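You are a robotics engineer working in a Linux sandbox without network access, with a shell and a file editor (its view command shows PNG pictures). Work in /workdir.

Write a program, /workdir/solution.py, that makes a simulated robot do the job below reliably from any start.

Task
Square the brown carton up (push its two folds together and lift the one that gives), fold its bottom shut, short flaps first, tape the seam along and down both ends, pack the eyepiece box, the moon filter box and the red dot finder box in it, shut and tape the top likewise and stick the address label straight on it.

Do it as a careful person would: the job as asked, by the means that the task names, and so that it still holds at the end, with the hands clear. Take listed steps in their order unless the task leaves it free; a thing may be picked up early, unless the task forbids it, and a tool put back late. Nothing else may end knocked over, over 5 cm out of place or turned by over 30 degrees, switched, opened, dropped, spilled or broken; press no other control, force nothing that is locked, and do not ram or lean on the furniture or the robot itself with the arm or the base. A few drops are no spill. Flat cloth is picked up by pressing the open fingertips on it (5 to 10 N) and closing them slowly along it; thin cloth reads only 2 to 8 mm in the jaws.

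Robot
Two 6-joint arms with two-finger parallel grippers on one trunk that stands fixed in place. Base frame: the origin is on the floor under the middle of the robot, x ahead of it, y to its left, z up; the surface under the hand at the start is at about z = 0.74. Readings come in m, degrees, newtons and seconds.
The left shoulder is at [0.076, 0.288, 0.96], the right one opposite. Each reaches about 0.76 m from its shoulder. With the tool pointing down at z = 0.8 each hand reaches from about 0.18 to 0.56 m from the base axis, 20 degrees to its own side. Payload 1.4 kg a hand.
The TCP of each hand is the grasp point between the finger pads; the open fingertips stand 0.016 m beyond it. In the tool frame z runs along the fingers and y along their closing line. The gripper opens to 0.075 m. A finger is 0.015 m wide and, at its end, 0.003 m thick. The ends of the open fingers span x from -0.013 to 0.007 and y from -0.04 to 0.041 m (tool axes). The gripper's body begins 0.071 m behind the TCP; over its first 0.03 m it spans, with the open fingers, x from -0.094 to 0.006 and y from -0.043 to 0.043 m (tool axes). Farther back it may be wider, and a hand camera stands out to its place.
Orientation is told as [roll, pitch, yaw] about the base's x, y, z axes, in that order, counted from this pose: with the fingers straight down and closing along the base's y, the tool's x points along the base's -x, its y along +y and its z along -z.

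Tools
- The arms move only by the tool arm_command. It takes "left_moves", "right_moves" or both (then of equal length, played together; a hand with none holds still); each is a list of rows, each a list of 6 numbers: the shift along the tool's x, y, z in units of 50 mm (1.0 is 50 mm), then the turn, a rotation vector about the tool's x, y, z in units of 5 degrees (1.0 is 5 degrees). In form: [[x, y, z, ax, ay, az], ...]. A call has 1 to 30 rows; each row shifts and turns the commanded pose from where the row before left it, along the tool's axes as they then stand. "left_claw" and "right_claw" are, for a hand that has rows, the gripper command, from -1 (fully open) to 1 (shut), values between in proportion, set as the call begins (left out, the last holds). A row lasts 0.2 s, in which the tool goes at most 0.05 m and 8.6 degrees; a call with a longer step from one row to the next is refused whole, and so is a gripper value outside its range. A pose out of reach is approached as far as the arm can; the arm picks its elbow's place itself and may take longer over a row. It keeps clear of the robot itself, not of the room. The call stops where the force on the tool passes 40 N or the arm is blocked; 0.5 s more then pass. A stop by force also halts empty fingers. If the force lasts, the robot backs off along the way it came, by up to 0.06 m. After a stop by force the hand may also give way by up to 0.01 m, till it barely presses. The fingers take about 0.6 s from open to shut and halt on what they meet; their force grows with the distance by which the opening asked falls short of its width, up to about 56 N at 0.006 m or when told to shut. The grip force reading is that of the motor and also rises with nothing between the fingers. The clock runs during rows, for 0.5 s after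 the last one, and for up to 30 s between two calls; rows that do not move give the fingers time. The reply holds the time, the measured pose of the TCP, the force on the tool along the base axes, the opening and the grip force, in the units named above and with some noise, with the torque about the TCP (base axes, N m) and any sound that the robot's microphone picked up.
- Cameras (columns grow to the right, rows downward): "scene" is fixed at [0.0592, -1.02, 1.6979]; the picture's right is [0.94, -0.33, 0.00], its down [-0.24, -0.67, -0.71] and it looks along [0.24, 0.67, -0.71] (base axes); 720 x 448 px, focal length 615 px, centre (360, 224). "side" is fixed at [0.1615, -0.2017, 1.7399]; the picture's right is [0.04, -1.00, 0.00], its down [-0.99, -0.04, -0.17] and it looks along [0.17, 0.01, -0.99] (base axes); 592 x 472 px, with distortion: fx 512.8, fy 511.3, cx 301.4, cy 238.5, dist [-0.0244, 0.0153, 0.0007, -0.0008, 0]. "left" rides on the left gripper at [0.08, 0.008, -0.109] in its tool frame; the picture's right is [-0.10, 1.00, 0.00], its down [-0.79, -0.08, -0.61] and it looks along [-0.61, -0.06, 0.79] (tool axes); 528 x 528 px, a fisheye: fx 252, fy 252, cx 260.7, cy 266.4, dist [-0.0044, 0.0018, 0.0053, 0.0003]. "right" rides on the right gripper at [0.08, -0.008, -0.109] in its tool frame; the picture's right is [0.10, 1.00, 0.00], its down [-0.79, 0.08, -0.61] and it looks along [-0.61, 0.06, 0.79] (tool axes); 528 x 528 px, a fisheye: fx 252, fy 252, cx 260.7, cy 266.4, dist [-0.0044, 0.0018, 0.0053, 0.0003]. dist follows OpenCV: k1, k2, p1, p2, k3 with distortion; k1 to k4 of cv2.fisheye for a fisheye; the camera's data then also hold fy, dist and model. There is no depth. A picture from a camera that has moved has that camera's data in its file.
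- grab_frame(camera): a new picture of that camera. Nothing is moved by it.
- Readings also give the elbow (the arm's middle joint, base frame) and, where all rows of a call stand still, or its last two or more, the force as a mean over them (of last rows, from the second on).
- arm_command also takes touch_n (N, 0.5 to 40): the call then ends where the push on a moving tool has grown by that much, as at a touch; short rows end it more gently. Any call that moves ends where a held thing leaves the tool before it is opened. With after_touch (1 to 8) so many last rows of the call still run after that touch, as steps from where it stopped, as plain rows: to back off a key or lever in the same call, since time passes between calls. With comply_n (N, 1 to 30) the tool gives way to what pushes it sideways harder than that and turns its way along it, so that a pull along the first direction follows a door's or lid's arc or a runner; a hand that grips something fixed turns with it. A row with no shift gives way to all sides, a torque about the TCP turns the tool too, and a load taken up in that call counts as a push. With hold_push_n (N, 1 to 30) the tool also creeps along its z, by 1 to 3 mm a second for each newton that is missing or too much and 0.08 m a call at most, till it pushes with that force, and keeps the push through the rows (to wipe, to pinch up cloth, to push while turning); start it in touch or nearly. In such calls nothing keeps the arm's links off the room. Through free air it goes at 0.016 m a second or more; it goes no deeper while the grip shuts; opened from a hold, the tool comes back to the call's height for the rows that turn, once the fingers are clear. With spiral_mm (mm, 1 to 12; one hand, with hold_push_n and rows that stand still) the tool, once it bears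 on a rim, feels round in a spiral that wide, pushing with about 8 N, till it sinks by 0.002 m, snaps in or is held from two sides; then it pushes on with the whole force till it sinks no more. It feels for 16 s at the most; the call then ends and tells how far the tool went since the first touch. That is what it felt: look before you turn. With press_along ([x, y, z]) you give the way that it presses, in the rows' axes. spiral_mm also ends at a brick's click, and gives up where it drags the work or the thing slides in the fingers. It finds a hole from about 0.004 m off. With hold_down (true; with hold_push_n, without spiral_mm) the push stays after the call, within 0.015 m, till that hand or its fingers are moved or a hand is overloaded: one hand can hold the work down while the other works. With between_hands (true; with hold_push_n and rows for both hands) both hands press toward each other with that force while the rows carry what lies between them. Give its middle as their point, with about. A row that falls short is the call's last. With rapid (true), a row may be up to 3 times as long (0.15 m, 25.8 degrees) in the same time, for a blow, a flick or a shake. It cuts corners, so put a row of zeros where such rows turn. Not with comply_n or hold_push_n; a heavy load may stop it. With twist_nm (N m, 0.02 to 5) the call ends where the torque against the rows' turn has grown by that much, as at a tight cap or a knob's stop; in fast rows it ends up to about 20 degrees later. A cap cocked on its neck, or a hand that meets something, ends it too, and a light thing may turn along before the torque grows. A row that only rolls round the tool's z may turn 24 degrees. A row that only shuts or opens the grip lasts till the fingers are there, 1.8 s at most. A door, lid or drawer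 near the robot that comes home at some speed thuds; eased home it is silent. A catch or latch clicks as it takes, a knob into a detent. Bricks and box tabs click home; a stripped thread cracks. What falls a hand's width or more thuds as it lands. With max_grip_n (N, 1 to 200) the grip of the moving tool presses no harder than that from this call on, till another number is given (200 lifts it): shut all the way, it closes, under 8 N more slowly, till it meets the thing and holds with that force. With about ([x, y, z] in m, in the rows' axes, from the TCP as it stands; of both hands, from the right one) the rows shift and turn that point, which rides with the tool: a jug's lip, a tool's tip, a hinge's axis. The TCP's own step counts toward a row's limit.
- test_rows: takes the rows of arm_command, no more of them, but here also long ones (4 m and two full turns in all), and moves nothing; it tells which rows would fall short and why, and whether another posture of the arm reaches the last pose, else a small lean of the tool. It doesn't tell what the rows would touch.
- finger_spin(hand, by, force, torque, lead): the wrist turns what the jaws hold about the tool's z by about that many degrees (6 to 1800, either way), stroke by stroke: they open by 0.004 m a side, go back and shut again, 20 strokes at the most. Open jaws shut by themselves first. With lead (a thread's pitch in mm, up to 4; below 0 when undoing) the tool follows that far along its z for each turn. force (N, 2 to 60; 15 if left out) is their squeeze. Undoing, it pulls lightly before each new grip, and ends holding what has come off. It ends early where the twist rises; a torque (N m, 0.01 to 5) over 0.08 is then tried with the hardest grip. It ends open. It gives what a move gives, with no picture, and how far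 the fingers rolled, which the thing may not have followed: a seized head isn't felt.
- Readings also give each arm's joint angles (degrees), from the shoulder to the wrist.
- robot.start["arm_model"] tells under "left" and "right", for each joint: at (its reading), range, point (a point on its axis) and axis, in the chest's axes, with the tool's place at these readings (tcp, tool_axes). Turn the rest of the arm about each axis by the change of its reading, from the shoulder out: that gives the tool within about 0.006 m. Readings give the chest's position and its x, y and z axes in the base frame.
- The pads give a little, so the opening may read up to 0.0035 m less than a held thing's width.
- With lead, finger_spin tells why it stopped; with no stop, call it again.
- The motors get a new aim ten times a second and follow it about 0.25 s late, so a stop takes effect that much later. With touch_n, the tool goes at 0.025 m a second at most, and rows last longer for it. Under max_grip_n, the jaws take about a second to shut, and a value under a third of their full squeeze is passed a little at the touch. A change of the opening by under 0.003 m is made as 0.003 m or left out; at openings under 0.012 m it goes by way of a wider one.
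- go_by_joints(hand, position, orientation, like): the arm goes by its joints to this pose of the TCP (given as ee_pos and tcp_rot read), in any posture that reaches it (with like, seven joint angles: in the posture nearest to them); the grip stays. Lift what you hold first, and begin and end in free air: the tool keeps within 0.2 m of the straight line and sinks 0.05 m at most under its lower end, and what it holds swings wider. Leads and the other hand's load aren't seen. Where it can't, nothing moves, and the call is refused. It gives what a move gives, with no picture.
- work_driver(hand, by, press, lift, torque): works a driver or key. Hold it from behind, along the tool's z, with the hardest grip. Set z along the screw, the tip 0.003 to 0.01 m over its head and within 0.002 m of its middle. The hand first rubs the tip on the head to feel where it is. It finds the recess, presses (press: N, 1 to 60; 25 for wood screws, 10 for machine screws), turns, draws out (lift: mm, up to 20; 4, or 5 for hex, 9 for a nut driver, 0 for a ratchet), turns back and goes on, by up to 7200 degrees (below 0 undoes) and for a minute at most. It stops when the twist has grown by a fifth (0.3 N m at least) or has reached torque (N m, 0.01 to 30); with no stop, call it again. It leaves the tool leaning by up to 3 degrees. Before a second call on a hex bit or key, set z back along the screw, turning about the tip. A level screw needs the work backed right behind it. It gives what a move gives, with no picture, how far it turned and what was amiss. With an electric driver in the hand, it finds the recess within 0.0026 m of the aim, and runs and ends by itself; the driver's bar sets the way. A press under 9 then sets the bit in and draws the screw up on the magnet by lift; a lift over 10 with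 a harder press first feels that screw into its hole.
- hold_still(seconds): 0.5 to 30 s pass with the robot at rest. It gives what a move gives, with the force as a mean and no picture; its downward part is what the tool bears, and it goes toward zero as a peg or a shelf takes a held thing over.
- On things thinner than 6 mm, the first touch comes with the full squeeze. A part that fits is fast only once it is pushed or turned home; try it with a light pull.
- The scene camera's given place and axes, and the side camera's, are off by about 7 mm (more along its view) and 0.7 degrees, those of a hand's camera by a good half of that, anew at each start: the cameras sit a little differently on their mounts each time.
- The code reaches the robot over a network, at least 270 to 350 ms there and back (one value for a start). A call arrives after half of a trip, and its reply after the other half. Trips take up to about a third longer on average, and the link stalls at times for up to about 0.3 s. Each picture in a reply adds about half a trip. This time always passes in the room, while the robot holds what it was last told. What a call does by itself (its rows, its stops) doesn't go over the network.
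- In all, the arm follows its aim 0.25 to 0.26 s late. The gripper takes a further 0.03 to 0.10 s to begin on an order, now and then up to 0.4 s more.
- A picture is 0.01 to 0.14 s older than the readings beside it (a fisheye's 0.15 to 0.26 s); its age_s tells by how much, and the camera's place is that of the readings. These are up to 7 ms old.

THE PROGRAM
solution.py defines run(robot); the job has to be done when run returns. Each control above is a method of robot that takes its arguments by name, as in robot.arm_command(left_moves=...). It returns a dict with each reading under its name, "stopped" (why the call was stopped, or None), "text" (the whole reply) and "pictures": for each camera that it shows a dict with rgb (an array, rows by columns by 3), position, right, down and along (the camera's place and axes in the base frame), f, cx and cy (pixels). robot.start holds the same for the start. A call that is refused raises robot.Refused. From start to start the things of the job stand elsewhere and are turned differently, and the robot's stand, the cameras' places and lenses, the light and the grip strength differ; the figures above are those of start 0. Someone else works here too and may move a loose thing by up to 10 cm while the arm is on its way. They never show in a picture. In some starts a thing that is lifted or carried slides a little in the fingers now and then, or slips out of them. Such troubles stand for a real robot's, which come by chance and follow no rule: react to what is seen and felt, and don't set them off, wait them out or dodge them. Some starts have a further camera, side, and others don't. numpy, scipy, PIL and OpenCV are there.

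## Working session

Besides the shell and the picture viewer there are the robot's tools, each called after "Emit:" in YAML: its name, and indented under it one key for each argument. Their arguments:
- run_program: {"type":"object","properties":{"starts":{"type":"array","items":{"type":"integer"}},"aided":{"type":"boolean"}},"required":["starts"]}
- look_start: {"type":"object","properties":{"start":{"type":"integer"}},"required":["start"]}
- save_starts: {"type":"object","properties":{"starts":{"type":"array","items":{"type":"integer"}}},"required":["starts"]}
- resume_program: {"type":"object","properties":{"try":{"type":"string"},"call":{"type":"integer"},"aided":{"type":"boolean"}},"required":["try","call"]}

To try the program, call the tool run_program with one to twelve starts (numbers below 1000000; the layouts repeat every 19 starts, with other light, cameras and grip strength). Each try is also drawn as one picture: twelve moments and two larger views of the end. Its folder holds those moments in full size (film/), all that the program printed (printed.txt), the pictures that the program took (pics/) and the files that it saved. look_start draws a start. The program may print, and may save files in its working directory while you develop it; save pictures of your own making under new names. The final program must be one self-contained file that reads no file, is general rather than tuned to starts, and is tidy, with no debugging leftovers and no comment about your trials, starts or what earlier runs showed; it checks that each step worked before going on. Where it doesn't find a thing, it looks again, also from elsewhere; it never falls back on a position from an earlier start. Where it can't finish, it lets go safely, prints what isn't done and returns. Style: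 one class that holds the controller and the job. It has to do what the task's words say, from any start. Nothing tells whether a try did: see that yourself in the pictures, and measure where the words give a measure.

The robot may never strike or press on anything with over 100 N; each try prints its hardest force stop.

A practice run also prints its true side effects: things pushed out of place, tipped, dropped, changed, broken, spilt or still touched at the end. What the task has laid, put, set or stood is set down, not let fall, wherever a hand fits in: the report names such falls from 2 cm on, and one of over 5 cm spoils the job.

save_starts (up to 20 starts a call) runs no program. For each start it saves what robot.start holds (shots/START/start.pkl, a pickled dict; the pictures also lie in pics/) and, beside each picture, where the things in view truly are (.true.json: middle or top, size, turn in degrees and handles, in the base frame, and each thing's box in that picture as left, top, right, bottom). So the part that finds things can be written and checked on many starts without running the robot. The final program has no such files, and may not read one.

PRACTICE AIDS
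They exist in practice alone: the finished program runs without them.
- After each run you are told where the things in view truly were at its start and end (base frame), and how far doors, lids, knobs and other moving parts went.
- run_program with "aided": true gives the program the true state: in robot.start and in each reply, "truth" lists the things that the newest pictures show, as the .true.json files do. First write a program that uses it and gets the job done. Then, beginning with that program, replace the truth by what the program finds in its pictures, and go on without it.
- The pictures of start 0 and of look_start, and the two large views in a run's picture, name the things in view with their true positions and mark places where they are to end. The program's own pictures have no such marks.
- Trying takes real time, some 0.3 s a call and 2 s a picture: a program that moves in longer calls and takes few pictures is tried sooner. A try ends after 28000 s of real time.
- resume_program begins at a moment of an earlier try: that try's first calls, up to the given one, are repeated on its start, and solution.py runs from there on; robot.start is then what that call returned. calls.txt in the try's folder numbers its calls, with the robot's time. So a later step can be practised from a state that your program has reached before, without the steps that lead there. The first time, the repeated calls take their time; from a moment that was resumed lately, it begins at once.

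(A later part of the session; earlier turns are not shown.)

```bash
cd /workdir; wc -l src/*.py; cat src/g_job.py
```

```text
   199 src/a_geometry.py
   125 src/b_things.py
   381 src/c_vision.py
   210 src/d_planning.py
   324 src/e_strokes.py
   341 src/f_control.py
   696 src/g_job.py
  2276 total

    # ------------------------------------------------------------ choosing places

    def room(self, thing, *but):
        """The gap between the thing and the nearest other one, the table apart."""
        return distance(Outline(thing, 0.02).of(thing)[:, 0], self.boxes("table", *but)).min()

    def inside_edge(self, thing, along, across):
        """How far the given extent of the thing, along and across its yaw, stays from the table's front edge."""
        return thing.centre[0] - abs(along * cos(thing.yaw)) - abs(across * sin(thing.yaw)) - self.things["table"].centre[0]

    @staticmethod
    def rated(options, rate, most):
        """Of (cost, option) pairs, the one that costs least once what rate gives for its option is added."""
        best = (np.inf, None)
        for count, (cost, option) in enumerate(sorted(options, key=lambda pair: pair[0])):
            if cost > best[0] - 0.5 or count >= most * (1 if best[0] < cost + 8 else 4):
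                break
            best = min(best, (cost + rate(option), option), key=lambda pair: pair[0])
        return best

    def cheapest(self, options, rate, most=25):
        best = self.rated(options, rate, most)[1]
        if best is None:
            raise Unfinished("there is no place where the hands can get at the work")
        return best

    def best_way(self, ways, but=("carton",), beside=False):
        """The cheapest of several lists of reaches, planned."""
        return self.cheapest([(0, way) for way in ways], lambda way: self.plan(*way, but=but, beside=beside))

    def place_to_square(self):
        """Where the flat carton's folds are best to get at: where it lies, unless another place is much better."""
        carton, boxes, options = self.carton, self.boxes("carton"), [(-5, self.carton)]
        for x, y, yaw in itertools.product(np.arange(0.28, 0.53, 0.025), np.arange(-0.3, -0.08, 0.015), (-100, -90, -80)):
            there = carton.changed([0, 1, 3], (x, y, yaw))
            if self.inside_edge(there, 0.18, 0.05) > 0.02:
                options.append(((norm(there.centre - carton.centre) + abs(yaw - carton.yaw) * 0.002) / 0.05, there))

        def rate(there):
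            lack = max(0.02 - self.room(there, "carton"), 0)
            return plan(squaring(self.hands, there), boxes) + (lack / 0.008) ** 2 if lack < 0.018 else np.inf

        return self.cheapest(options, rate, 150)

    def stations(self, height):
        """Places for the upright carton where it can be shut and taped, each after how likely that is to be hard."""
        for x, y, yaw in itertools.product(np.arange(0.32, 0.57, 0.02), np.arange(-0.225, -0.02, 0.015), range(121, 142, 4)):
            carton = Thing(carton_parts, (x, y, height), yaw, shape=[90] + [0] * 8)
            aside = y + 0.145 - 0.008 * (yaw - 130) + 0.25 * (x - 0.4) - 0.4 * (STANDING - height)
            inside, room = self.inside_edge(carton, 0.11, 0.08), self.room(carton, "carton")
            if abs(aside) < 0.07 and inside > -0.035 and room > 0.01:
                lack = np.hypot(max(0.06 - room, 0), max(0.005 - inside, 0))
                yield (lack / 0.02) ** 2 + (aside / 0.03) ** 2 + ((x - 0.41) / 0.06) ** 2 + ((yaw - 129) / 8) ** 2, carton

    def station(self, height):
        return self.cheapest(self.stations(height), self.shutting_cost, 15)

    # ------------------------------------------------------------ squaring the carton and standing it up

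    def drag(self, target):
        reaches = dragging(self.hands, self.carton, target)
        self.begin(*self.best_way([reaches]))
        self.carry_on(reaches, 1, 3)
        self.carry_on(reaches, 3, speed=STEADY)
        self.track(target)

    def push_folds(self, slant):
        """Pushes the carton's two folds together and lifts the one that gives."""
        def span():
            return norm(self.where(lifter, lifter.steps[4]) - self.where(stop, stop.steps[4]))

        stop, lifter = reaches = self.best_way([squaring(self.hands, self.carton, slant)])
        carton, along = self.carton, heading(self.carton.yaw)
        self.begin(*reaches)
        self.feel({reach: reach.steps[1] for reach in reaches})
        opened = self.carry_on(reaches, 2, 4) and span() > norm(np.subtract(*folds(carton))) - 0.8 * OVERLAP
        if opened:
            for reach in reaches:
                reach.bias += along * dot(self.where(reach, reach.steps[4]) - reach.steps[4].point, along)
            self.carry_on(reaches, 4, 8, 0.06, rest=3)
            before = span()
            opened = self.carry_on(reaches, 8, 12, 0.07) and (0.012 if carton.state[CORNER] < 30 else -0.02) < before - span() < 0.05
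        if opened:
            self.carry_on(reaches, 12, None, 0.08, rest=3)
            self.withdraw({LEFT: 0.005 * Z, RIGHT: 0.15 * along})
            carton = carton.changed(slice(2), (carton.centre + self.where(stop, stop.steps[4]) - folds(carton)[0])[:2])
        else:
            self.follow({reach: [reach.steps[4]._replace(force=ZERO)] for reach in reaches}, 0.07)
        self.withdraw({LEFT: 0.02 * Z - 0.02 * along, RIGHT: 0.02 * Z + 0.02 * along})
        self.track(*(lying(carton, corner) for corner in np.arange(2, 68, 5)[::-1 if opened else 1]))

    def overbend(self):
        """Takes the walls so far past square that they spring back to about square."""
        reaches = self.best_way([overbending(self.hands, self.carton)])
        self.begin(*reaches)
        self.carry_on(reaches, 1, 3)
        self.carry_on(reaches, 3, 7, 0.06)
        self.carry_on(reaches, 7, 10, 0.12)
        self.call("hold_still", seconds=8 if self.carton.state[CORNER] > 70 else 3)
        self.carry_on(reaches, 10, speed=STEADY)
        self.track(*(lying(self.carton, corner) for corner in range(88, 30, -5)))

    def square(self):
        for slant in (-7, -11, -3):
            for _ in range(3 if self.carton.state[CORNER] < 15 else 0):
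                target = self.place_to_square()
                if target is self.carton:
                    break
                self.drag(target)
            if self.carton.state[CORNER] < 52:
                self.push_folds(slant)
            if 52 <= self.carton.state[CORNER] < 81:
                self.overbend()
            if self.carton.state[CORNER] >= 81:
                return
        if self.carton.state[CORNER] < 76:
            raise Unfinished("the carton could not be squared")

    def swing(self, cartons, pivot, gain=0.0):
        """Carries the carton, between two fingertips, through these poses and lets go."""
        def span():
            return norm(np.subtract(*(self.where(reach, reach.steps[1]) for reach in reaches)))

        reaches = self.best_way([squeezing(self.hands, cartons, pivot, follow) for follow in (1, 0.7, 0.4)])
        self.begin(*reaches)
        self.settle({reach: reach.steps[0] for reach in reaches})
        self.carry_on(reaches, 1, 3)
        self.feel({reach: reach.steps[2] for reach in reaches})
        held = span()
        for index in range(3, len(cartons) + 2):
            if not self.carry_on(reaches, index, index + 1, 0.07, gain=gain) or span() < held - 0.025:
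                break
        self.follow({reach: [reach.steps[index]._replace(force=ZERO)] for reach in reaches})
        self.withdraw({reach.hand.name: -0.03 * reach.steps[index].way for reach in reaches})

    def shutting_cost(self, carton):
        """What it costs to tape the seam and, where they still stand, to fold the flaps that are hard to get at."""
        boxes = self.boxes("carton")
        cost = sum(plan(way, boxes) for way in taping(self.hands, carton))
        if cost < np.inf and carton.state[FLAPS + FAR] < FOLDED:
            cost += min(plan(folding(self.hands, flaps_at(carton, ENDS, 90), name, FAR), boxes) for name in HANDS)
        if cost < np.inf and carton.state[FLAPS + RIGHT_END] < FOLDED:
            cost += plan(overfolding(self.hands, flaps_at(carton, ENDS, 55)), boxes)
        return cost

    def shift(self, target):
        """Shifts the upright carton as far towards the target as the hands can take it in one go."""
        def poses(share):
            return [between(self.carton, target, part) for part in np.linspace(0, share, 4)]

        share = self.cheapest([(12 * (1 - share), share) for share in (1, 0.7, 0.5, 0.3)], lambda share: min(
            plan(squeezing(self.hands, poses(share), ZERO, follow), self.boxes("carton")) for follow in (1, 0.4)))
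        cartons = poses(share)
        across = cartons[-1].axes[:, 1]
        self.swing(cartons + cartons[-1:], ZERO, 0.7 * np.outer(across, across))
        self.track(cartons[-1])

    def bring_to_station(self):
        station = None
        for worse in (4, 4, 7, 12, FEASIBLE):
            if (cost := self.shutting_cost(self.carton)) < 8:
                return
            station = station or self.carton.changed(slice(4), self.station(self.carton.centre[2]).state[:4])
            if cost < self.shutting_cost(station) + worse:
                return
            self.shift(station)
        raise Unfinished("the carton could not be brought to where it can be shut and taped")

    def raisings(self, start, end):
        """Ways to take the lying carton by its upper long flap and to stand it up, each after what it costs."""
        swept = [box for carton in raising(start, end, 0) for box in carton.boxes]
        return [((bend / 6) ** 2, [pinching(self.hands[name], raising(start, end, bend), NEAR, aside), waiting(self.hands[OTHER[name]], swept)])
                for bend, aside, name in itertools.product((0, 5, 9, 14), (0, -0.05, 0.05), HANDS)]

    def stand_up(self, choose_place):
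        """Stands the lying carton at a place with the end up that faces the robot."""
        if not self.lies():
            return
        start, station = self.carton, choose_place()
        end = start.changed(slice(6), station.state[:6]).changed(3, station.yaw - 180)
        holder, idle = self.cheapest(self.raisings(self.carton, end), lambda way: self.plan(*way, but=["carton"]))
        self.begin(holder, idle)
        self.settle({holder: holder.steps[0]})
        self.settle({holder: holder.steps[1]})
        self.grip(holder.hand.set(0), 35)
        self.carry_on([holder], 2, -2, STEADY)
        self.settle({holder: holder.steps[-2]})
        self.grip(holder.hand)
        self.carry_on([holder], -1, speed=STEADY)
        self.track(end.changed(3, station.yaw), scans=() if end.state[FLAPS + 4] else [(CORNER, range(70, 111, 3))], instead=start)
        if self.lies():
            raise Unfinished("the carton did not stand up")

    def lies(self):
        return self.carton.state[5] == 90

    def lay_down(self):
        """Lays the carton, which stands on its top flaps, on a long wall with those flaps towards the robot."""
        if self.lies():
            return
        standing, station = self.carton, self.packing_place()
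        start = Thing(carton_parts, self.carton.centre, self.carton.yaw - 180, 0, 180, [90] + [0] * 4 + [90] * 4)
        boxes, options = self.boxes("carton"), []
        pivot, upright = vec(0, 0.035, -0.02), start.changed(slice(6), station.state[:6] - 180 * np.eye(6)[3])
        for x, y, yaw in itertools.product(np.arange(0.46, 0.59, 0.015), np.arange(-0.24, -0.03, 0.02), (-90, -80, -70, -60)):
            end = start.changed(slice(6), (x, y, GROUND + WIDTH / 2, yaw, 0, 90))
            if self.inside_edge(end, 0.105, 0.126) > 0.01:
                options.append((((x - 0.48) / 0.03) ** 2 + ((y - start.centre[1]) / 0.07) ** 2 + ((yaw + 75) / 20) ** 2, end))

        def rate(end):
            poses = laying(start, end)
            lack = max(0.03 - min(self.room(pose, "carton") for pose in poses[1::2]), 0)
            cost = (lack / 0.008) ** 2 + (plan(squeezing(self.hands, poses, pivot, 0.7), boxes) if lack < 0.022 else np.inf)
            return cost + min(plan(way, boxes) + bend for bend, way in self.raisings(end, upright)[::6]) if cost < FEASIBLE else np.inf

        end = self.rated(options, rate, 30)[1]
        if end:
            self.swing(laying(start, end), pivot)
            self.track(end, instead=standing)
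        else:
            self.shift(self.station(STANDING))
        if not self.lies():
            raise Unfinished("the carton does not lie yet")

    # ------------------------------------------------------------ flaps

    def bend(self, ways, seconds):
        """Takes the fingertips round with their flaps, harder where those lag, and after some seconds back again."""
        reaches = self.best_way(ways)
        folds = [reach for reach in reaches if isinstance(reach, Fold)]
        self.begin(*reaches)
        self.settle({reach: reach.steps[1] for reach in reaches})
        angles, goal, wall = [np.mean([fold.start for fold in folds])], folds[0].goal, self.carton.boxes[folds[0].flap].axes
        lead = angles[0] - 8
        for fold in folds:
            fold.effort = 0.0
        while angles[-1] < goal - 4 and (len(angles) < 7 or angles[-1] > angles[-6] + 5):
            lead = min(lead + 16, angles[-1] + 16, goal)
            steps = {reach: reach.step(lead) for reach in reaches}
            if not self.follow({reach: [step] for reach, step in steps.items()}, 0.06):
                break
            tips = {reach: self.where(reach, step, FLEX) for reach, step in steps.items()}
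            shift = sum(tips[reach] - reach.point for reach in reaches if reach not in folds) * np.ones(3) @ wall[:, 1] * wall[:, 1]
            angles.append(np.mean([fold.angle(tips[fold] - shift) for fold in folds]))
            for reach in reaches:
                miss = (reach.step(angles[-1]).point - tips[reach]) @ wall
                reach.bias = np.clip(reach.bias + wall @ (miss * (0.7, 0.5, 0.25)), -0.04, 0.04)
            for fold in folds:
                fold.effort = np.clip(fold.effort + 0.1 * (lead - angles[-1]), -1, 5)
        self.call("hold_still", seconds=seconds)
        for reach in reaches:
            reach.bias = ZERO
        back = np.linspace(angles[-1], 0.45 * angles[-1], 5)
        self.follow({reach: [*(reach.step(angle, 0.003) for angle in back), reach.step(back[-1], 0.02, 0.02)] for reach in reaches}, STEADY)
        rest, flaps = np.interp(seconds, (0, 4, 10), (0.52, 0.6, 0.63)) * angles[-1], [fold.flap for fold in folds]
        self.track(flaps_at(self.carton, flaps, rest),
                   scans=[(FLAPS + flap, np.arange(rest + 5, min(angles[0], rest - 20) - 4, -4)) for flap in flaps])

    def grip(self, hand, force=200):
        """Opens or shuts a hand where it stands and returns the opening that it reaches."""
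        self.hands[hand.name] = hand
        claw = 1 if hand.held else 1 - 2 * hand.width / OPEN
        self.call("arm_command", **{f"{hand.name}_moves": [[0] * 6] * 4, f"{hand.name}_claw": claw}, max_grip_n=force)
< truncated lines 273-404 >
...h: reach.steps[1]}, STEADY)
        self.carry_on([reach], 2, speed=0.06)
        if self.where(reach, reach.steps[2])[2] > reach.steps[2].point[2] + 0.025:
            self.follow({reach: reach.steps[1::-1]}, STEADY)
            raise Unfinished(f"the {name} caught on its way into the carton")
        self.set_down(reach, width + 0.006)

    def stow(self, name):
        def place():
            return (self.things[name].centre - self.carton.centre) @ self.carton.axes

        def inside():
            return (abs(place()) < vec(LENGTH, WIDTH, HEIGHT) / 2).all()

        try:
            self.find(name, LEFT)
        except Unfinished:
            if not inside():  # A box that was set down inside and shows nowhere else lies in the shade of the walls.
                raise
        if not inside():
            self.lower_in(name)
            sight = self.track(self.carton, sides={LEFT: Z})
            box, score = sight.locate([raised(self.things[name], -0.008)], (0.035, 0.035, 30), (0.01, 0.01, 0.004, 5), self.carton.boxes)
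            if score < 0.25:
                raise Unfinished(f"the {name} does not show in the carton")
            self.things[name] = box
        self.packed.append(place())
        del self.things[name]

    # ------------------------------------------------------------ taping

    def gun_rest(self):
        """A place near the gun's own where it lies turned so that it can be taken for taping."""
        home, options = self.gun_home or self.things["gun"], []
        for x, y, yaw in itertools.product(np.arange(-0.09, 0.03, 0.02), np.arange(-0.02, 0.09, 0.02), range(35, 76, 10)):
            gun = home.changed([0, 1, 3], (*(home.centre[:2] + (x, y)), yaw))
            if self.inside_edge(gun, 0, 0) > 0.06:
                options.append(((max(0.12 - self.room(gun, "gun"), 0) / 0.03) ** 2 + (np.hypot(x, y - 0.02) / 0.05) ** 2, gun))
        boxes = self.boxes("gun")
        return self.cheapest(options, lambda gun: sum(plan(self.gun_ways([gun], grip), boxes) for grip in (TURNING_GRIP, TAPING_GRIP)), 60)

    def gun_ways(self, guns, grip):
        return [taking(self.hands[RIGHT].set(GUN_OPENING), guns, grip)]

    def take_gun(self, grip, *targets):
        self.take("gun", RIGHT, self.gun_ways([self.things["gun"], *targets], grip), HANDLE, GUN_WEIGHT)
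        self.gun_home = self.gun_home or self.load.origin

    def move_gun(self, target):
        self.take_gun(TURNING_GRIP, target)
        self.put(target)
        self.find("gun", RIGHT)

    def return_gun(self):
        if self.gun_home:
            self.find("gun", RIGHT)
            self.move_gun(self.gun_home)
            gun = self.things["gun"]
            if norm(gun.centre - self.gun_home.centre) > 0.025 or abs(wrapped(gun.yaw - self.gun_home.yaw)) > 15:
                raise Unfinished("the gun is not back in its place")

    def line_up(self, *guns):
        """Looks along the seam at the gun, and makes up for how far its roller truly is to one side."""
        arm, held, holding, across = self.arm(RIGHT), self.held(RIGHT), self.hands[RIGHT], heading(self.carton.yaw + 90)
        roller, spread = held.centre + held.axes @ ROLLER, vec(0.012, 0.012, 0.008, 3, 3, 3)
        gun = Thing(partial(placed, held.boxes, -roller, np.eye(3)), roller, colour="red")
        self.face(roller + 0.04 * Z, {LEFT: heading(self.carton.yaw) + 0.8 * Z}, 0.2)
        self.hands[RIGHT] = holding.set(holding.width)
        sight = self.glance([LEFT])
        self.hands[RIGHT] = holding
        carton = sight.locate([self.carton], (0.014, 0.014, 0), others=gun.boxes)[0]
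        gun = sight.locate([gun], (0.03, 0.03, 0), spread, carton.boxes)[0]
        (carton, gun), scores = sight.fit([carton, gun], [ON_TABLE, spread], reaches=(3, 2, 2))
        if min(scores) > 0.3:
            error = (gun.centre - carton.centre) @ carton.axes[:, 1] - (roller - self.carton.centre) @ across
            for reach in guns:
                reach.at = (roller + error * across - arm.tcp) @ arm.axes
        return carton, gun, scores, roller

    def roll(self, gun, steps, speed=GENTLE, rest=0):
        """Rolls the gun through the steps and steers it back onto the seam after each."""
        across = heading(self.carton.yaw + 90)
        for step in steps:
            self.follow({gun: [step]}, speed, 0.7 * np.outer(across, across), rest)

    def roll_onto_top(self, gun, below, above, on):
        """Feels for the wall at the step below its edge, and rolls round that edge, higher each time it catches."""
        seam = heading(self.carton.yaw)
        self.roll(gun, [below], 0.07)
        start = self.where(gun, below)
        gun.bias = gun.bias + seam * dot(start - below.point, seam)
        for lift in range(4):
            self.follow({gun: [above._replace(point=above.point + lift * (0.005 * Z + 0.004 * seam))]}, 0.03)
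            if dot(self.where(gun, above) - start, seam) > 0.011:
                self.roll(gun, [on._replace(point=on.point + lift * 0.004 * seam)])
                if dot(self.where(gun, on) - start, seam) > 0.014:
                    return
        raise Unfinished("the gun's roller caught on an edge")

    def roll_off_top(self, gun, edge):
        """Rolls on till the roller drops off the top, and takes its last place there for the edge."""
        seam, top = heading(self.carton.yaw), self.where(gun, edge)
        for shift in np.arange(-0.016, 0.05, 0.011):
            self.roll(gun, [edge._replace(point=edge.point + shift * seam)])
            if self.where(gun, edge)[2] < top[2] - 0.008:
                miss = top + PLY * Z - edge.point
                gun.bias = gun.bias + seam * dot(miss, seam) + Z * miss[2]
                return
            top = self.where(gun, edge)
        raise Unfinished("the gun's roller did not get off the top")

    def lay_tape(self):
        (gun, astride), (onward, beside) = stages = taping(self.hands, self.carton)
        for reaches in stages:
            self.plan(*reaches, but=["carton"])
        seam = heading(self.carton.yaw)
        self.begin(gun, astride)
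        self.settle({gun: gun.steps[0]})
        self.line_up(gun, onward)
        self.begin(astride)
        self.settle({gun: gun.steps[1], astride: astride.steps[0]}, STEADY)
        self.carry_on([astride], 1, 2, 0.06)
        self.hands[LEFT] = astride.hand.set(0.046)
        if not self.carry_on([astride], 2):
            raise Unfinished("the flaps could not be pressed shut")
        self.carton, self.sounds, free = flaps_at(self.carton, range(4), 90), "", gun.bias
        self.roll(gun, gun.steps[2:3], rest=3)
        self.roll(gun, gun.steps[3:5])
        self.roll_onto_top(gun, *gun.steps[5:8])
        self.roll(gun, gun.steps[8:])
        if "rip" not in self.sounds or norm(self.where(gun, gun.steps[-1]) - gun.steps[-1].point) > 0.04:
            raise Unfinished("the tape did not get onto the top")
        self.follow({astride: astride.steps[::-1]}, 0.12)
        self.line_up(onward)
        self.begin(beside)
        onward.bias = gun.bias + seam * dot(free - gun.bias, seam)
        self.roll(onward, onward.steps[1:4], 0.07)
        self.settle({beside: beside.steps[3]}, STEADY, 0.005)
        self.carry_on([beside], 4, speed=STEADY)
        self.roll_off_top(onward, onward.steps[4])
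        self.roll(onward, onward.steps[5:8])
        self.carry_on([onward], 8, 10)
        self.carry_on([onward], 10, speed=STEADY)
        self.follow({beside: beside.steps[:1:-1]}, 0.12)

    def taped(self):
        """Whether the tape shows along the seam and down the end where it was cut."""
        shut = flaps_at(self.carton, range(4), 90)
        sight = self.track(shut, scans=[(FLAPS + flap, range(90, 39, -10)) for flap in (FAR, NEAR)],
                           sides={**SIDES, LEFT: heading(shut.yaw) + 0.7 * Z}, away=0.25)
        spots = [(along, LID, Z) for along in np.linspace(-0.09, 0.09, 7)]
        spots += [(LENGTH / 2 + PLY, LID - down, X) for down in (0.015, 0.025, 0.035)]
        for along, up, normal in spots:
            points = self.carton.centre + vec(*[(along, across, up) for across in (-0.011, 0.011, -0.046, 0.046)]) @ self.carton.axes.T
            if sight.redder(points[:2], points[2:], self.carton.axes @ normal) < 0.2:
                return False
        self.carton = flaps_at(self.carton, range(4), 90)
        return True

    def tape(self):
        if self.carton.state[FLAPS + FAR] > 75 and self.taped():
            return
        self.fold((FAR, NEAR), FOLDED, 2)
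        self.bring_to_station()
        self.find("gun", RIGHT)
        if plan(self.gun_ways([self.things["gun"]], TAPING_GRIP), self.boxes("gun")) > 8:
            self.move_gun(self.gun_rest())
        self.take_gun(TAPING_GRIP)
        self.lay_tape()
        self.put(self.load.origin)
        if not self.taped():
            raise Unfinished("the tape does not run all the way")

    # ------------------------------------------------------------ labelling

    def label_place(self, aside):
        """The label on the top, along the seam and mostly on one flap."""
        return Thing(solid, self.carton.centre + self.carton.axes @ vec(0, aside, LID + LABEL[2]), self.carton.yaw + 90, shape=LABEL, colour="white")

    def label_way(self):
        """The best grip on the label and the best side of the seam for it."""
        def rate(option):
            return (plan([peeling(self.hands[LEFT], self.things["feeder"], option[0])], self.boxes("feeder"))
                    + plan([labelling(self.hands[LEFT], self.label_place(option[1]), option[0])], self.boxes()))

        return self.cheapest([((azimuth / 25) ** 2, (label_grip(azimuth, flip), aside))
                              for azimuth in range(-60, 46, 15) for flip in (0, 180) for aside in (0.024, -0.024)], rate, 32)

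    def shows_label(self, label, sight):
        spots = label.centre + vec(*itertools.product((-0.025, 0, 0.025), (-0.01, 0.015, 0.04), [0.001])) @ label.axes.T
        return sight.share(spots, "white", self.boxes("feeder", "carton")) > 0.3

    def peel_label(self, grip):
        feeder = self.things["feeder"]
        peeler, = self.best_way([[peeling(self.hands[LEFT], feeder, grip)]], ["feeder"], beside=True)
        self.begin(peeler)
        self.aim_at("feeder", peeler)
        self.settle({peeler: peeler.steps[1]})
        label = Thing(solid, ZERO, shape=LABEL, colour="white")
        self.grip(peeler.hand.set(0, in_tool(label, PINCH - TIP * grip[:, 2], grip)))
        self.load = Load("label", LEFT, self.held(LEFT), 0.02)
        self.carry_on([peeler], 2)

    def held(self, hand):
        """The thing in the hand, where it is now."""
        arm, held = self.arm(hand), self.hands[hand].held
        return held.posed(arm.tcp + arm.axes @ held.centre, arm.axes @ held.axes)

    def press(self, label, places):
        """Presses on the label at these places along it, and stays on the last."""
        presser, = self.best_way([[pressing(self.hands[RIGHT], label, places, 8)]], beside=True)
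        self.begin(presser)
        self.carry_on([presser], 1, -1)

    def hover_label(self, goal, grip):
        layer, = self.best_way([[labelling(self.hands[LEFT], goal, grip)]], ())
        layer.hand = self.hands[LEFT]
        self.begin(layer)
        return layer

    def stick_label(self):
        self.park(RIGHT)
        self.find("feeder", LEFT)
        grip, aside = self.label_way()
        self.peel_label(grip)
        self.hover_label(self.label_place(aside), grip)
        if self.shows_label(self.things["feeder"], self.track(self.carton, sides={RIGHT: SIDES[RIGHT]})):
            self.grip(self.hands[LEFT].set(0.02))
            self.load = None
            raise Unfinished("the label stayed on its feeder")
        goal = self.label_place(aside)
        layer = self.hover_label(goal, grip)
        self.settle({layer: layer.steps[0]})
        layer.axes = turn(Z, wrapped(goal.yaw - self.held(LEFT).yaw, 180)) @ layer.axes
        self.carry_on([layer], 1, 4)
        self.press(goal, (0.045, 0.026, 0.007))
        self.grip(layer.hand.set(0.014))
        layer.hand, self.load = self.hands[LEFT], None
        self.carry_on([layer], 4, 5)
        self.carry_on([layer], 5, speed=STEADY)
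        self.withdraw({RIGHT: 0.02 * Z})
        self.park(LEFT)
        self.press(goal, (-0.012, -0.03, -0.047))
        self.withdraw({RIGHT: 0.04 * Z})

    def check_label(self):
        sight = self.track(self.carton)
        label, score = sight.locate([self.label_place(0)], (0.05, 0.05, 20))
        if score < 0.45 or abs(wrapped(label.yaw - self.carton.yaw - 90, 180)) > 5:
            raise Unfinished("the label is not straight on the carton")

    # ------------------------------------------------------------ the whole job

    def let_go(self):
        """Takes the hands off the work and puts a load back where it came from."""
        self.withdraw({name: 0.035 * Z - 0.02 * self.arm(name).axes[:, 2] for name in HANDS})
        if self.load:
            self.put(self.load.origin)

    def steps(self):
        def shutting(end):
            return [(f"fold the short {end} flaps", self.fold_short_flaps), (f"fold the long {end} flaps", self.fold_long_flaps),
                    (f"tape the {end}", self.tape)]

        return [("find the things", self.survey), ("square the carton up", self.square),
                ("stand it bottom up", partial(self.stand_up, partial(self.station, STANDING))), *shutting("bottom"),
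                ("lay it down", self.lay_down), ("stand it on its bottom", partial(self.stand_up, self.packing_place)),
                *((f"pack the {name}", partial(self.stow, name)) for name in STOWAGE),
                ("bring it to where it can be shut", self.bring_to_station), *shutting("top"),
                ("put the tape gun back", self.return_gun), ("stick the label on", self.stick_label),
                ("check the label", self.check_label), ("take the hands away", partial(self.park, *HANDS))]

    def do(self, words, step):
        """Tries a step till it works, a few times at most and each time in another way, and says whether it did."""
        self.failed = ()
        for attempt in range(5):
            try:
                self.begun = ()
                if attempt and "carton" in self.things:
                    self.track(self.carton)
                step()
                return True
            except Unfinished as trouble:
                print(f"Trying to {words}: {trouble}.")
            self.failed += self.begun
            with contextlib.suppress(Unfinished):
                self.let_go()
        return False

    def run(self):
        steps = self.steps()
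        while steps and self.do(*steps[0]):
            del steps[0]
        if steps:
            with contextlib.suppress(Unfinished):
                self.park(*HANDS)
            print("Not done: " + "; ".join(words for words, _ in steps) + ".")


def run(robot):
    Job(robot).run()
```

```bash
cd /workdir; sed -n 270,406p src/g_job.py
```

```text
            if self.carton.state[FLAPS + flap] < least:
                self.bend([folding(self.hands, self.carton, name, flap) for name in HANDS], seconds)
                self.check_flaps([flap], least)

    def check_flaps(self, flaps, least):
        if min(self.carton.state[FLAPS + flap] for flap in flaps) < least:
            raise Unfinished("a flap sprang back")

    def fold_short_flaps(self):
        """The long flaps only get over the short ones if those rest level."""
        self.fold(ENDS, 30, 0.5)
        for _ in range(2):
            self.bend([overfolding(self.hands, self.carton)], 9)
            if min(self.carton.state[FLAPS + flap] for flap in ENDS) > 86:
                return
        self.check_flaps(ENDS, 80)

    def fold_long_flaps(self):
        self.bring_to_station()
        self.fold((FAR, NEAR), FOLDED, 2)

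    # ------------------------------------------------------------ taking things and putting them down

    def take(self, name, hand, ways, width, weight=0.0, force=200):
        """Takes a thing in the best of the given ways and lifts it."""
        self.park(OTHER[hand])
        reach, = self.best_way([[way] for way in ways], [name], beside=True)
        self.begin(reach)
        thing = self.aim_at(name, reach)
        above, around = reach.steps[:2]
        self.follow({reach: [above, around._replace(point=around.point + 0.012 * Z)]}, STEADY)
        self.settle({reach: around})
        arm = self.arm(hand)
        if abs(self.grip(reach.hand.set(width, in_tool(thing, arm.tcp, arm.axes), weight), force) - width) > 0.007:
            self.grip(reach.hand)
            self.follow({reach: [above]}, STEADY)
            raise Unfinished(f"the fingers missed the {name}")
        self.load = Load(name, hand, self.things.pop(name), reach.hand.width)
        self.follow({reach: [above]}, 0.06)

    def set_down(self, reach, opening):
        """Lowers the load from the last step of the reach, which is just above its place, and lets go."""
        holding, last = reach.hand, reach.steps[-1]
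        self.hands[holding.name] = holding.set(holding.width, holding.held)
        self.follow({reach: [last._replace(point=last.point - (HOVER + 0.006) * Z)]})
        self.grip(holding.set(opening))
        self.things[self.load.name], self.load = holding.held.posed(last.point - HOVER * Z, last.twist).changed([4, 5], 0), None
        self.follow({reach: reach.steps[::-1]}, 0.12)

    def put(self, target):
        reach = placing(self.hands[self.load.hand], [raised(target, 0.06), raised(target, HOVER)])
        self.begin(reach)
        self.settle({reach: reach.steps[0]})
        self.carry_on([reach], 1, speed=STEADY)
        self.set_down(reach, self.load.opening)

    def park(self, *names):
        self.begin(*self.best_way([[waiting(self.hands[name]) for name in names]], (), len(names) == 1))

    # ------------------------------------------------------------ packing

    def stowage(self, name):
        """The place for a box: beside the first one that was packed, or on top of it."""
        (along, *rest), offset = STOWAGE[name], self.packed[0][0] if self.packed else 0
        return along + np.clip(0.7 * offset, -0.005, 0.006), *rest

    def stowing_costs(self, name, carton):
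        """What it costs to stow the box with each of the grips."""
        box, boxes, costs = Thing(solid, ZERO, shape=GOODS[name][0]), self.boxes(name, "carton") + carton.boxes, {}
        for grip in STOWING_GRIPS:
            holding = self.hands[LEFT].set(box.state[6] + 0.006, in_tool(box, *box_grip(box, *grip)))
            costs[grip] = self.rated(stowing(holding, carton, *self.stowage(name)), lambda reach: plan([reach], boxes), 30)[0]
        return costs

    def box_ways(self, boxes, costs):
        """Ways to take a box, given in one or more poses, with each of the grips, whose further costs are given."""
        for (grip, cost), flip in itertools.product(costs.items(), (0, 180)):
            reach = taking(self.hands[LEFT].set(boxes[0].state[6] + 0.012), [box.changed(3, box.yaw + flip) for box in boxes],
                           box_grip(boxes[0], *grip))
            reach.dislike += cost
            yield reach

    def taking_cost(self, name, boxes, costs, carton):
        return min(plan([way], self.boxes(name, "carton") + carton.boxes) for way in self.box_ways(boxes, costs))

    def packing_place(self):
        """A place for the open carton where the left hand can reach its floor and, if possible, the goods beside it."""
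        station, options = flaps_at(self.cheapest(self.stations(RESTING), lambda _: 0), range(4, 8), 90), []
        for x, y, yaw in itertools.product(np.arange(0.3, 0.53, 0.02), np.arange(-0.21, 0.02, 0.02), range(105, 156, 10)):
            carton = station.changed([0, 1, 3], (x, y, yaw))
            beyond = max(np.hypot(x - 0.06, y - 0.3) - 0.49, 0)
            if beyond < 0.1 and self.inside_edge(carton, 0.11, 0.08) > -0.01 and (room := self.room(carton, "carton")) > 0.025:
                options.append(((beyond / 0.035) ** 2 + (max(0.08 - room, 0) / 0.02) ** 2 + (norm(carton.centre - station.centre) / 0.1) ** 2, carton))

        def rate(carton):
            total = plan(squeezing(self.hands, [carton], ZERO, 1), self.boxes("carton"))
            for name in GOODS:
                if total < np.inf:
                    costs = self.stowing_costs(name, carton)
                    total += min(self.taking_cost(name, [self.things[name]], costs, carton), min(costs.values()) + 9)
            return total

        return self.cheapest(options, rate)

    def restage(self, name, costs):
        """Moves a box to a free place on the table from which it can be taken for stowing."""
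        box, options = self.things[name], []
        for x, y, yaw in itertools.product(np.arange(0.26, 0.5, 0.03), np.arange(0.1, 0.42, 0.03), range(-90, 91, 30)):
            there = box.changed(slice(4), (x, y, TABLE + box.state[8] / 2, box.yaw + yaw))
            if self.inside_edge(there, 0.02, 0.05) > 0.02 and self.room(there, name) > 0.03:
                options.append(((norm(there.centre - box.centre) / 0.15) ** 2 + (yaw / 90) ** 2, there))
        leans = {(lean, box.state[7] / 2): (lean / 30) ** 2 for lean in range(-45, 31, 15)}
        there = self.cheapest(options, lambda there: self.taking_cost(name, [there], costs, self.carton)
                              + self.taking_cost(name, [box, there], leans, self.carton))
        self.take(name, LEFT, self.box_ways([box, there], leans), box.state[6], force=35)
        self.put(there)
        self.find(name, LEFT)

    def lower_in(self, name):
        width, costs = GOODS[name][0][0], self.stowing_costs(name, self.carton)
        if self.taking_cost(name, [self.things[name]], costs, self.carton) > min(costs.values()) + 7:
            self.restage(name, costs)
        self.take(name, LEFT, self.box_ways([self.things[name]], costs), width, force=35)
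        reach = self.cheapest(stowing(self.hands[LEFT], self.carton, *self.stowage(name)), lambda reach: self.plan(reach, beside=True), 30)
        self.begin(reach)
        self.aim_at("carton", reach)
        self.settle({reach: reach.steps[1]}, STEADY)
        self.carry_on([reach], 2, speed=0.06)
        if self.where(reach, reach.steps[2])[2] > reach.steps[2].point[2] + 0.025:
            self.follow({reach: reach.steps[1::-1]}, STEADY)
            raise Unfinished(f"the {name} caught on its way into the carton")
        self.set_down(reach, width + 0.006)

    def stow(self, name):
        def place():
            return (self.things[name].centre - self.carton.centre) @ self.carton.axes
```

```bash
cd /workdir; cat src/f_control.py
```

```text
# ---------------------------------------------------------------- the controller and the job

FAST, STEADY, GENTLE = 0.24, 0.09, 0.045
FLEX = vec(0.18, 0.07, 0.05, 0.07, 0.25, 0.2)  # By this share of its lag a loaded joint stays behind its reading.
JOINT_FRICTION = np.radians([0.22, 0.55, 0.55, 0.45, 0.4, 0.4])
SURVEY = (((0.33, 0.2, 1.02), (0, -10, 0)), ((0.42, 0.25, 0.96), (0, 0, 0)), ((0.4, 0.15, 1.0), (-40, -20, 0)),
          ((0.38, 0.1, 1.0), (-30, -15, 20)), ((0.4, 0.1, 1.0), (-85, -45, 0)))
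SIDES = {LEFT: vec(-0.3, 1, 1.1), RIGHT: vec(0.1, -1, 1.1)}
OTHER_SIDES = {LEFT: vec(-0.6, 0.5, 1.3), RIGHT: vec(-0.7, -0.6, 1.2)}
ABOVE = {LEFT: Z, RIGHT: SIDES[RIGHT]}

Load = namedtuple("Load", "name hand origin opening")


class Unfinished(Exception):
    """A step that could not be done."""


class Job:
    def __init__(self, robot):
        self.robot, self.reading = robot, robot.start
        self.calibration = Calibration()
        self.hands = {name: Hand(name, self.calibration, OPEN) for name in HANDS}
        self.aim = {name: self.read_joints(name) for name in HANDS}
        self.play = {name: np.zeros(6) for name in HANDS}
        self.things = {name: Thing(parts, (0.15, 0.41, TABLE)) for name, parts in (("table", table_parts), ("wall", wall_parts))}
        self.sounds, self.astray, self.load, self.gun_home, self.packed = "", set(), None, None, []
        self.begun, self.failed = (), ()
        self.scene_eye = vec(*robot.start["pictures"]["scene"]["position"])

    # ------------------------------------------------------------ moving

    def call(self, control, **arguments):
        try:
            reply = getattr(self.robot, control)(**arguments)
        except self.robot.Refused as refusal:
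            raise Unfinished(f"the robot refused {control}: {refusal}") from refusal
        self.reading, self.sounds = {**self.reading, **reply}, self.sounds + reply.get("heard", "")
        return reply

    def read_joints(self, name):
        axes = Rotation.from_euler("xyz", self.reading[f"{name}_tcp_rot"], degrees=True).as_matrix() @ TOOL_DOWN
        return inverse(name, vec(*self.reading[f"{name}_ee_pos"]), axes)

    def joints(self, name):
        return self.read_joints(name) + self.calibration.offsets(name)

    def arm(self, name):
        return forward(name, self.joints(name))

    def spheres(self, name):
        return self.hands[name].spheres(self.joints(name))

    def boxes(self, *but):
        return TRUNK + [box for name, thing in self.things.items() if name not in but for box in thing.boxes]

    def move(self, paths, speed=FAST, rest=0, **options):
        """Leads the tools straight from one set of joint angles to the next. Returns whether nothing stopped them."""
        if not all(np.isfinite(path).all() for path in paths.values()):
            raise Unfinished("a place is out of reach")
        poses, aims = {}, {}
        for name, path in paths.items():
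            aims[name] = [self.aim[name]]
            for order in self.hands[name].order(np.array(path)):
                change = order - aims[name][-1] + self.play[name]
                self.play[name] = np.clip(self.play[name] + 2 * change, -JOINT_FRICTION, JOINT_FRICTION)
                aims[name].append(order + self.play[name])
            poses[name] = forward(name, np.array(aims[name]))
        spin = min(42, 15 + 150 * speed)
        times = np.max([np.maximum(norm(np.diff(arm.tcp, axis=0)) / speed, apart(arm.axes[1:], arm.axes[:-1]) / spin)
                        for arm in poses.values()], 0)
        times = np.r_[0, np.cumsum(times + 1e-6)]
        ticks = np.r_[np.linspace(0, times[-1], int(times[-1] / 0.2) + 2), [times[-1]] * rest]
        rows = {}
        for name, arm in poses.items():
            tcp, axes = interp1d(times, arm.tcp, axis=0)(ticks), Slerp(times, Rotation.from_matrix(arm.axes))(ticks)
            rows[name] = np.hstack([axes[:-1].inv().apply(np.diff(tcp, axis=0)) / 0.05,
                                    (axes[:-1].inv() * axes[1:]).as_rotvec(degrees=True) / 5])
            self.aim[name] = aims[name][-1]
        for first in range(0, len(ticks) - 1, 30):
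            moves = {f"{name}_moves": rows[name][first:first + 30].tolist() for name in paths}
            claws = {f"{name}_claw": 1 if self.hands[name].held else 1 - 2 * self.hands[name].width / OPEN for name in paths}
            reply = self.call("arm_command", **moves, **claws, **options)
            ended = reply["stopped"] or "out of reach" in reply["text"]
            if ended:
                self.astray.update(HANDS if reply["stopped"] else paths)
                self.aim.update({name: self.read_joints(name) for name in (HANDS if reply["stopped"] else paths)})
            self.check_hold()
            if ended:
                return False
        return True

    def check_hold(self):
        """Ends the step if the load has slipped out of the fingers, and notes that it lies somewhere below them."""
        if self.load and self.reading[f"{self.load.hand}_grip_width"] < self.hands[self.load.hand].width - 0.008:
            (name, hand, origin, opening), self.load = self.load, None
            arm = self.arm(hand)
            self.things[name] = origin.changed(slice(2), (arm.tcp + arm.axes @ self.hands[hand].held.centre)[:2])
            self.hands[hand] = self.hands[hand].set(opening)
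            raise Unfinished(f"the {name} slipped out of the fingers")

    def routes(self, goals):
        """Moves that bring the hands to their goals through free air: together if they can, else one by one."""
        boxes = self.boxes()
        for care, order in itertools.product(((0.025, 0.2), (0.008, 0.22), (0.008, 0.4)), itertools.permutations(goals)):
            now, paths = {name: self.joints(name) for name in HANDS}, {}
            for name in order:
                other = OTHER[name]
                path = route(self.hands[name], now[name], goals[name], boxes, self.hands[other].spheres(now[other]), *care)
                if path is None:
                    break
                paths[name], now[name] = resampled(path, 30), goals[name]
            else:
                if len(paths) == 2:
                    gaps = between_spheres(*(self.hands[name].spheres(path) for name, path in paths.items())).min(1)
                    if gaps.min() > min(0.03, gaps[0] - 0.003, gaps[-1] - 0.003):
                        return [paths]
                return [{name: path} for name, path in paths.items()]
        raise Unfinished("no free way was found for the hands")

    def travel(self, goals, rest=0):
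        for _ in range(3):
            if all(self.move({name: path[1:] for name, path in paths.items()}, rest=rest) for paths in self.routes(goals)):
                for name in self.astray & set(goals):  # After a stop the commanded pose is known only roughly.
                    self.astray.remove(name)
                    aim = forward(name, self.aim[name])
                    angles = Rotation.from_matrix(aim.axes @ TOOL_DOWN).as_euler("xyz", degrees=True)
                    self.call("go_by_joints", hand=name, position=aim.tcp.tolist(), orientation=angles.tolist())
                return
        raise Unfinished("the hands were stopped on their way")

    def plan(self, *reaches, but=(), beside=False):
        """Plans the reaches among all things but the named ones and, if asked, beside the other hand as it stands."""
        parked = [self.spheres(OTHER[reaches[0].hand.name])] if beside else []
        for reach in reaches:
            reach.prefer(self.joints(reach.hand.name))
            reach.shun(self.failed)
        return plan(reaches, self.boxes(*but), parked)

    def approach(self, reaches, rest=0):
        """Brings the hands of planned reaches to their first steps."""
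        if any(reach.axes is None for reach in reaches):
            raise Unfinished("the hands cannot get at the work")
        self.hands.update({reach.hand.name: reach.hand for reach in reaches})
        self.travel({reach.hand.name: reach.joints(reach.steps[0])[0] for reach in reaches}, rest)

    def begin(self, *reaches):
        """Begins a piece of work, and keeps its reaches in mind in case it fails."""
        self.approach(reaches)
        self.begun = reaches

    def where(self, reach, step, flex=0):
        """Where the point is that the hand is to bring to the step."""
        name = reach.hand.name
        arm = forward(name, self.joints(name) - flex * (self.aim[name] - self.read_joints(name)))
        return arm.tcp + reach.working_point(step, arm.axes)

    def follow(self, steps, speed=GENTLE, gain=0.0, rest=0, **options):
        """Takes each reach through its steps; with a gain, makes up for that share of the miss from then on."""
        done = self.move({reach.hand.name: [reach.joints(step)[1] for step in path] for reach, path in steps.items()},
                         speed, rest, **options)
        for reach, path in steps.items():
            reach.bias = np.clip(reach.bias + np.dot(gain, path[-1].point - self.where(reach, path[-1])), -0.03, 0.03)
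        return done

    def settle(self, steps, speed=GENTLE, within=0.0025):
        """Brings each reach exactly to its step in free air."""
        for _ in range(3):
            self.follow({reach: [step] for reach, step in steps.items()}, speed, gain=0.8)
            if all(norm(step.point - self.where(reach, step)) < within for reach, step in steps.items()):
                return

    def feel(self, steps, speed=0.035):
        """Presses on each step's place and, along the force, takes where the hand comes to rest for that place."""
        self.follow({reach: [step] for reach, step in steps.items()}, speed)
        for reach, step in steps.items():
            way = unit(step.force)
            reach.bias = reach.bias + way * dot(self.where(reach, step) - step.point - reach.bias, way)

    def withdraw(self, shifts, speed=0.12):
        """Shifts hands from where they are, with no push left in them."""
        goals = {name: inverse(name, self.arm(name).tcp + shift, self.arm(name).axes) for name, shift in shifts.items()}
        for _ in range(2):
            if self.move({name: [goal] for name, goal in goals.items() if np.isfinite(goal).all()}, speed):
                return

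    def carry_on(self, reaches, first, last=None, speed=GENTLE, **options):
        return self.follow({reach: reach.steps[first:last] for reach in reaches}, speed, **options)

    # ------------------------------------------------------------ looking

    def view(self, camera):
        picture = self.call("grab_frame", camera=camera)["pictures"][camera]
        view = View(camera, picture, self.read_joints(camera) if camera in HANDS else None)
        view.readings = {name: (self.hands[name], self.read_joints(name)) for name in HANDS}
        return view

    def sight(self, views):
        sight = Sight(views, self.calibration)
        for view in sight.views:
            spheres = [hand.spheres(joints + self.calibration.offsets(name)) for name, (hand, joints) in view.readings.items()]
            view.mask(*(np.concatenate(column) for column in zip(*spheres)))
        return sight

    def face(self, target, sides, away):
        """Turns the hands' cameras to the target, as nearly as can be from the given sides."""
        at, reaches = vec(0.04, 0, away), []
        for name, side in sides.items():
            toward = ANY @ unit(vec(0.08, 0, -0.109) - at)
            reaches.append(Reach(self.hands[name], [Step(target)], ANY, 12 * (1 - toward @ unit(side)), at, 0.03))
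            reaches[-1].prefer(self.joints(name))
        line = Rotation.align_vectors([self.scene_eye - target], [X])[0].as_matrix()
        parked = [self.spheres(name) for name in HANDS if name not in sides]
        for clear in ([Box(target + 0.3 * line[:, 0], vec(0.3, 0.04, 0.04), line)], []):
            if plan(reaches, self.boxes() + clear, parked) < FEASIBLE:
                self.approach(reaches, rest=1)
                return

    def look(self, target, sides=SIDES, away=0.21):
        self.face(target, sides, away)
        return self.glance(sides)

    def glance(self, names=HANDS):
        return self.sight([self.view(camera) for camera in (*names, "scene")])

    def find_things(self, sight):
        """Each thing as the pictures show it, with the share of its outline that was found."""
        found = {name: self.find_box(sight, name) for name in GOODS}
        red = sight.spot("red", 0.03, (0.15, -0.7, 0.79), (0.7, -0.25, 0.79))
        for name, guess, spans in (
                ("board", Thing(solid, found["moon filter box"][0].centre * (X + Y) + (TABLE + BOARD[2] / 2) * Z,
                                found["eyepiece box"][0].yaw, shape=BOARD), (0.016, 0.016, 10)),
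                ("gun", Thing(gun_parts, (red[0] + 0.03, red[1], TABLE + 0.029), colour="red"), (0.11, 0.06, 30)),
                ("feeder", Thing(feeder_parts, (0.55, 0.18, TABLE + 0.075), -90, colour="white"), (0.15, 0.18, 45)),
                ("sign", Thing(sign_parts, (0.65, -0.15, TABLE), colour="white"), (0.15, 0.2, 0)),
                ("carton", Thing(carton_parts, (0.42, -0.2, GROUND + 0.0026), -80, 0, 90, [2] + [0] * 8), (0.15, 0.15, 30))):
            found[name] = sight.locate([guess], spans, others=[box for thing, _ in found.values() for box in thing.boxes])
        return found

    @staticmethod
    def find_box(sight, name):
        size, colour = GOODS[name]
        z = TABLE + BOARD[2] + size[2] / 2
        place = sight.spot(colour, 0.02, (0.15, -0.15, z), (0.65, 0.5, z))
        return sight.locate([Thing(solid, place, shape=size, colour=colour)], (0.016, 0.016, 90), count=2)

    def find_table(self, sight):
        """Finds the table's front edge and its end at the wall, which lie at about the same distances from the card."""
        table = Thing(table_parts, self.things["sign"].centre + vec(-0.385, 0.64, 0))
        for index in (0, 1):
            table = sight.scan(table, index, table.state[index] + np.arange(-0.06, 0.06, 0.004), self.boxes("table", "wall"))
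        self.things.update(table=table, wall=Thing(wall_parts, table.centre))

    def survey(self):
        """Looks at the table from several places, finds all things and calibrates the arms by what they saw."""
        for shift in (ZERO, vec(-0.04, 0.03, 0.04)):
            views = []
            for position, (yaw, pitch, roll) in SURVEY:
                self.travel({name: inverse(name, (position + shift) * vec(1, side, 1) + 0.07 * (side - 1) * Y,
                                           turn(Z, side * yaw) @ turn(Y, pitch) @ turn(X, side * roll) @ TOOL_DOWN)
                             for name, side in SIDE.items()}, rest=1)
                views += [self.view(name) for name in HANDS]
            for name in HANDS:
                self.calibration.learn_mounting([view for view in views if view.name == name])
            sight = self.sight(views + [self.view("scene")])
            sight.tie()
            found = self.find_things(sight)
            things, scores = sight.fit([thing for thing, _ in found.values()], [ON_TABLE] * len(found),
                                       reaches=(8, 6, 4, 3, 2, 2), keep=True)
            if min(scores) > 0.4:
                sight.teach(self.calibration)
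                self.things.update(zip(found, things))
                self.find_table(sight)
                return
        raise Unfinished("not all things were found on the table")

    def find_carton(self, sight, guesses, spans, scans):
        others, lies, opened = self.boxes("carton", "table"), guesses[0].state[5] > 0, len(guesses) > 1 or guesses[0].state[CORNER] > 15
        spread = np.r_[ON_TABLE + (0, 0, 0.005 * (lies and opened), 0), 0, 0, 5 * opened, [0 if lies else 3] * 8]
        carton, score = sight.locate(guesses, spans, spread, others, 5 if len(guesses) > 1 else 2)
        if scans:
            for index, values in scans:
                carton = sight.scan(carton, index, values, others)
            (carton,), (score,) = sight.fit([carton], [spread], others)
        if lies:
            corner = np.clip(carton.state[CORNER], 2, 135)
            carton = carton.changed([2, CORNER], (GROUND + WIDTH / 2 * sin(corner), corner))
        return carton, score

    def track(self, *guesses, scans=(), instead=None, sides=SIDES, away=0.21):
        """Finds the carton near one of the guesses, or else as it is instead; scans holds (index, values) for unsure angles."""
        self.carton = guesses[0]
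        for sides, least in ((sides, 0.46), (OTHER_SIDES, 0.38)):
            sight, fits = self.look(self.carton.centre + 0.03 * Z, sides, away), []
            for spans in ((0.035, 0.035, 10), (0.14, 0.14, 35)):
                fits += [self.find_carton(sight, guesses, spans, scans)] + [self.find_carton(sight, [each], spans, ()) for each in [instead] if each]
                carton, score = max(fits, key=lambda pair: pair[1])
                if score > 0.5:
                    break
            if score > least:
                self.carton = carton
                return sight
        raise Unfinished("the carton was lost from sight")

    def find(self, name, hand):
        """Finds a loose thing anew: near where it was, or else anywhere around."""
        thing, others = self.things[name], self.boxes(name, "table")
        for sides, least in (({hand: SIDES[hand]}, 0.42), (OTHER_SIDES, 0.33), (ABOVE, 0.3)):
            sight, spread = self.look(thing.centre, sides, 0.17), ON_TABLE + (0, 0, 0.004 * (name in GOODS and len(sides) > 1), 0)
            fits = [sight.locate([thing], (0.028, 0.028, 25), spread, others)]
            if fits[0][1] < 0.6:
                fits.append(sight.locate([thing], (0.13, 0.13, 90), spread, others, 5))
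            found, score = max(fits, key=lambda pair: pair[1])
            if score > least:
                if len(sides) > 1 or norm(found.centre - thing.centre) < 0.03:
                    self.things[name] = found
                    return
                thing = found
        raise Unfinished(f"the {name} was lost from sight")

    def aim_at(self, name, reach):
        """Looks at a thing from the first step of the reach, and fits the reach to where its hand sees the thing."""
        self.settle({reach: reach.steps[0]})
        thing, sight, others = self.things[name], self.glance([reach.hand.name]), self.boxes(name, "table")
        found, score = sight.locate([thing], (0.014, 0.014, 6), others=others, count=2)
        if score < 0.45:
            found, score = max((found, score), sight.locate([thing], (0.11, 0.11, 20), others=others), key=lambda pair: pair[1])
        if score < 0.3 or norm(found.centre - thing.centre) > 0.025 or abs(found.yaw - thing.yaw) > 12:
            raise Unfinished(f"the {name} is no longer where it was")
        reach.move_with(thing, found)
        return found

    @property
    def carton(self):
        return self.things["carton"]

    @carton.setter
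    def carton(self, carton):
        self.things["carton"] = carton
```

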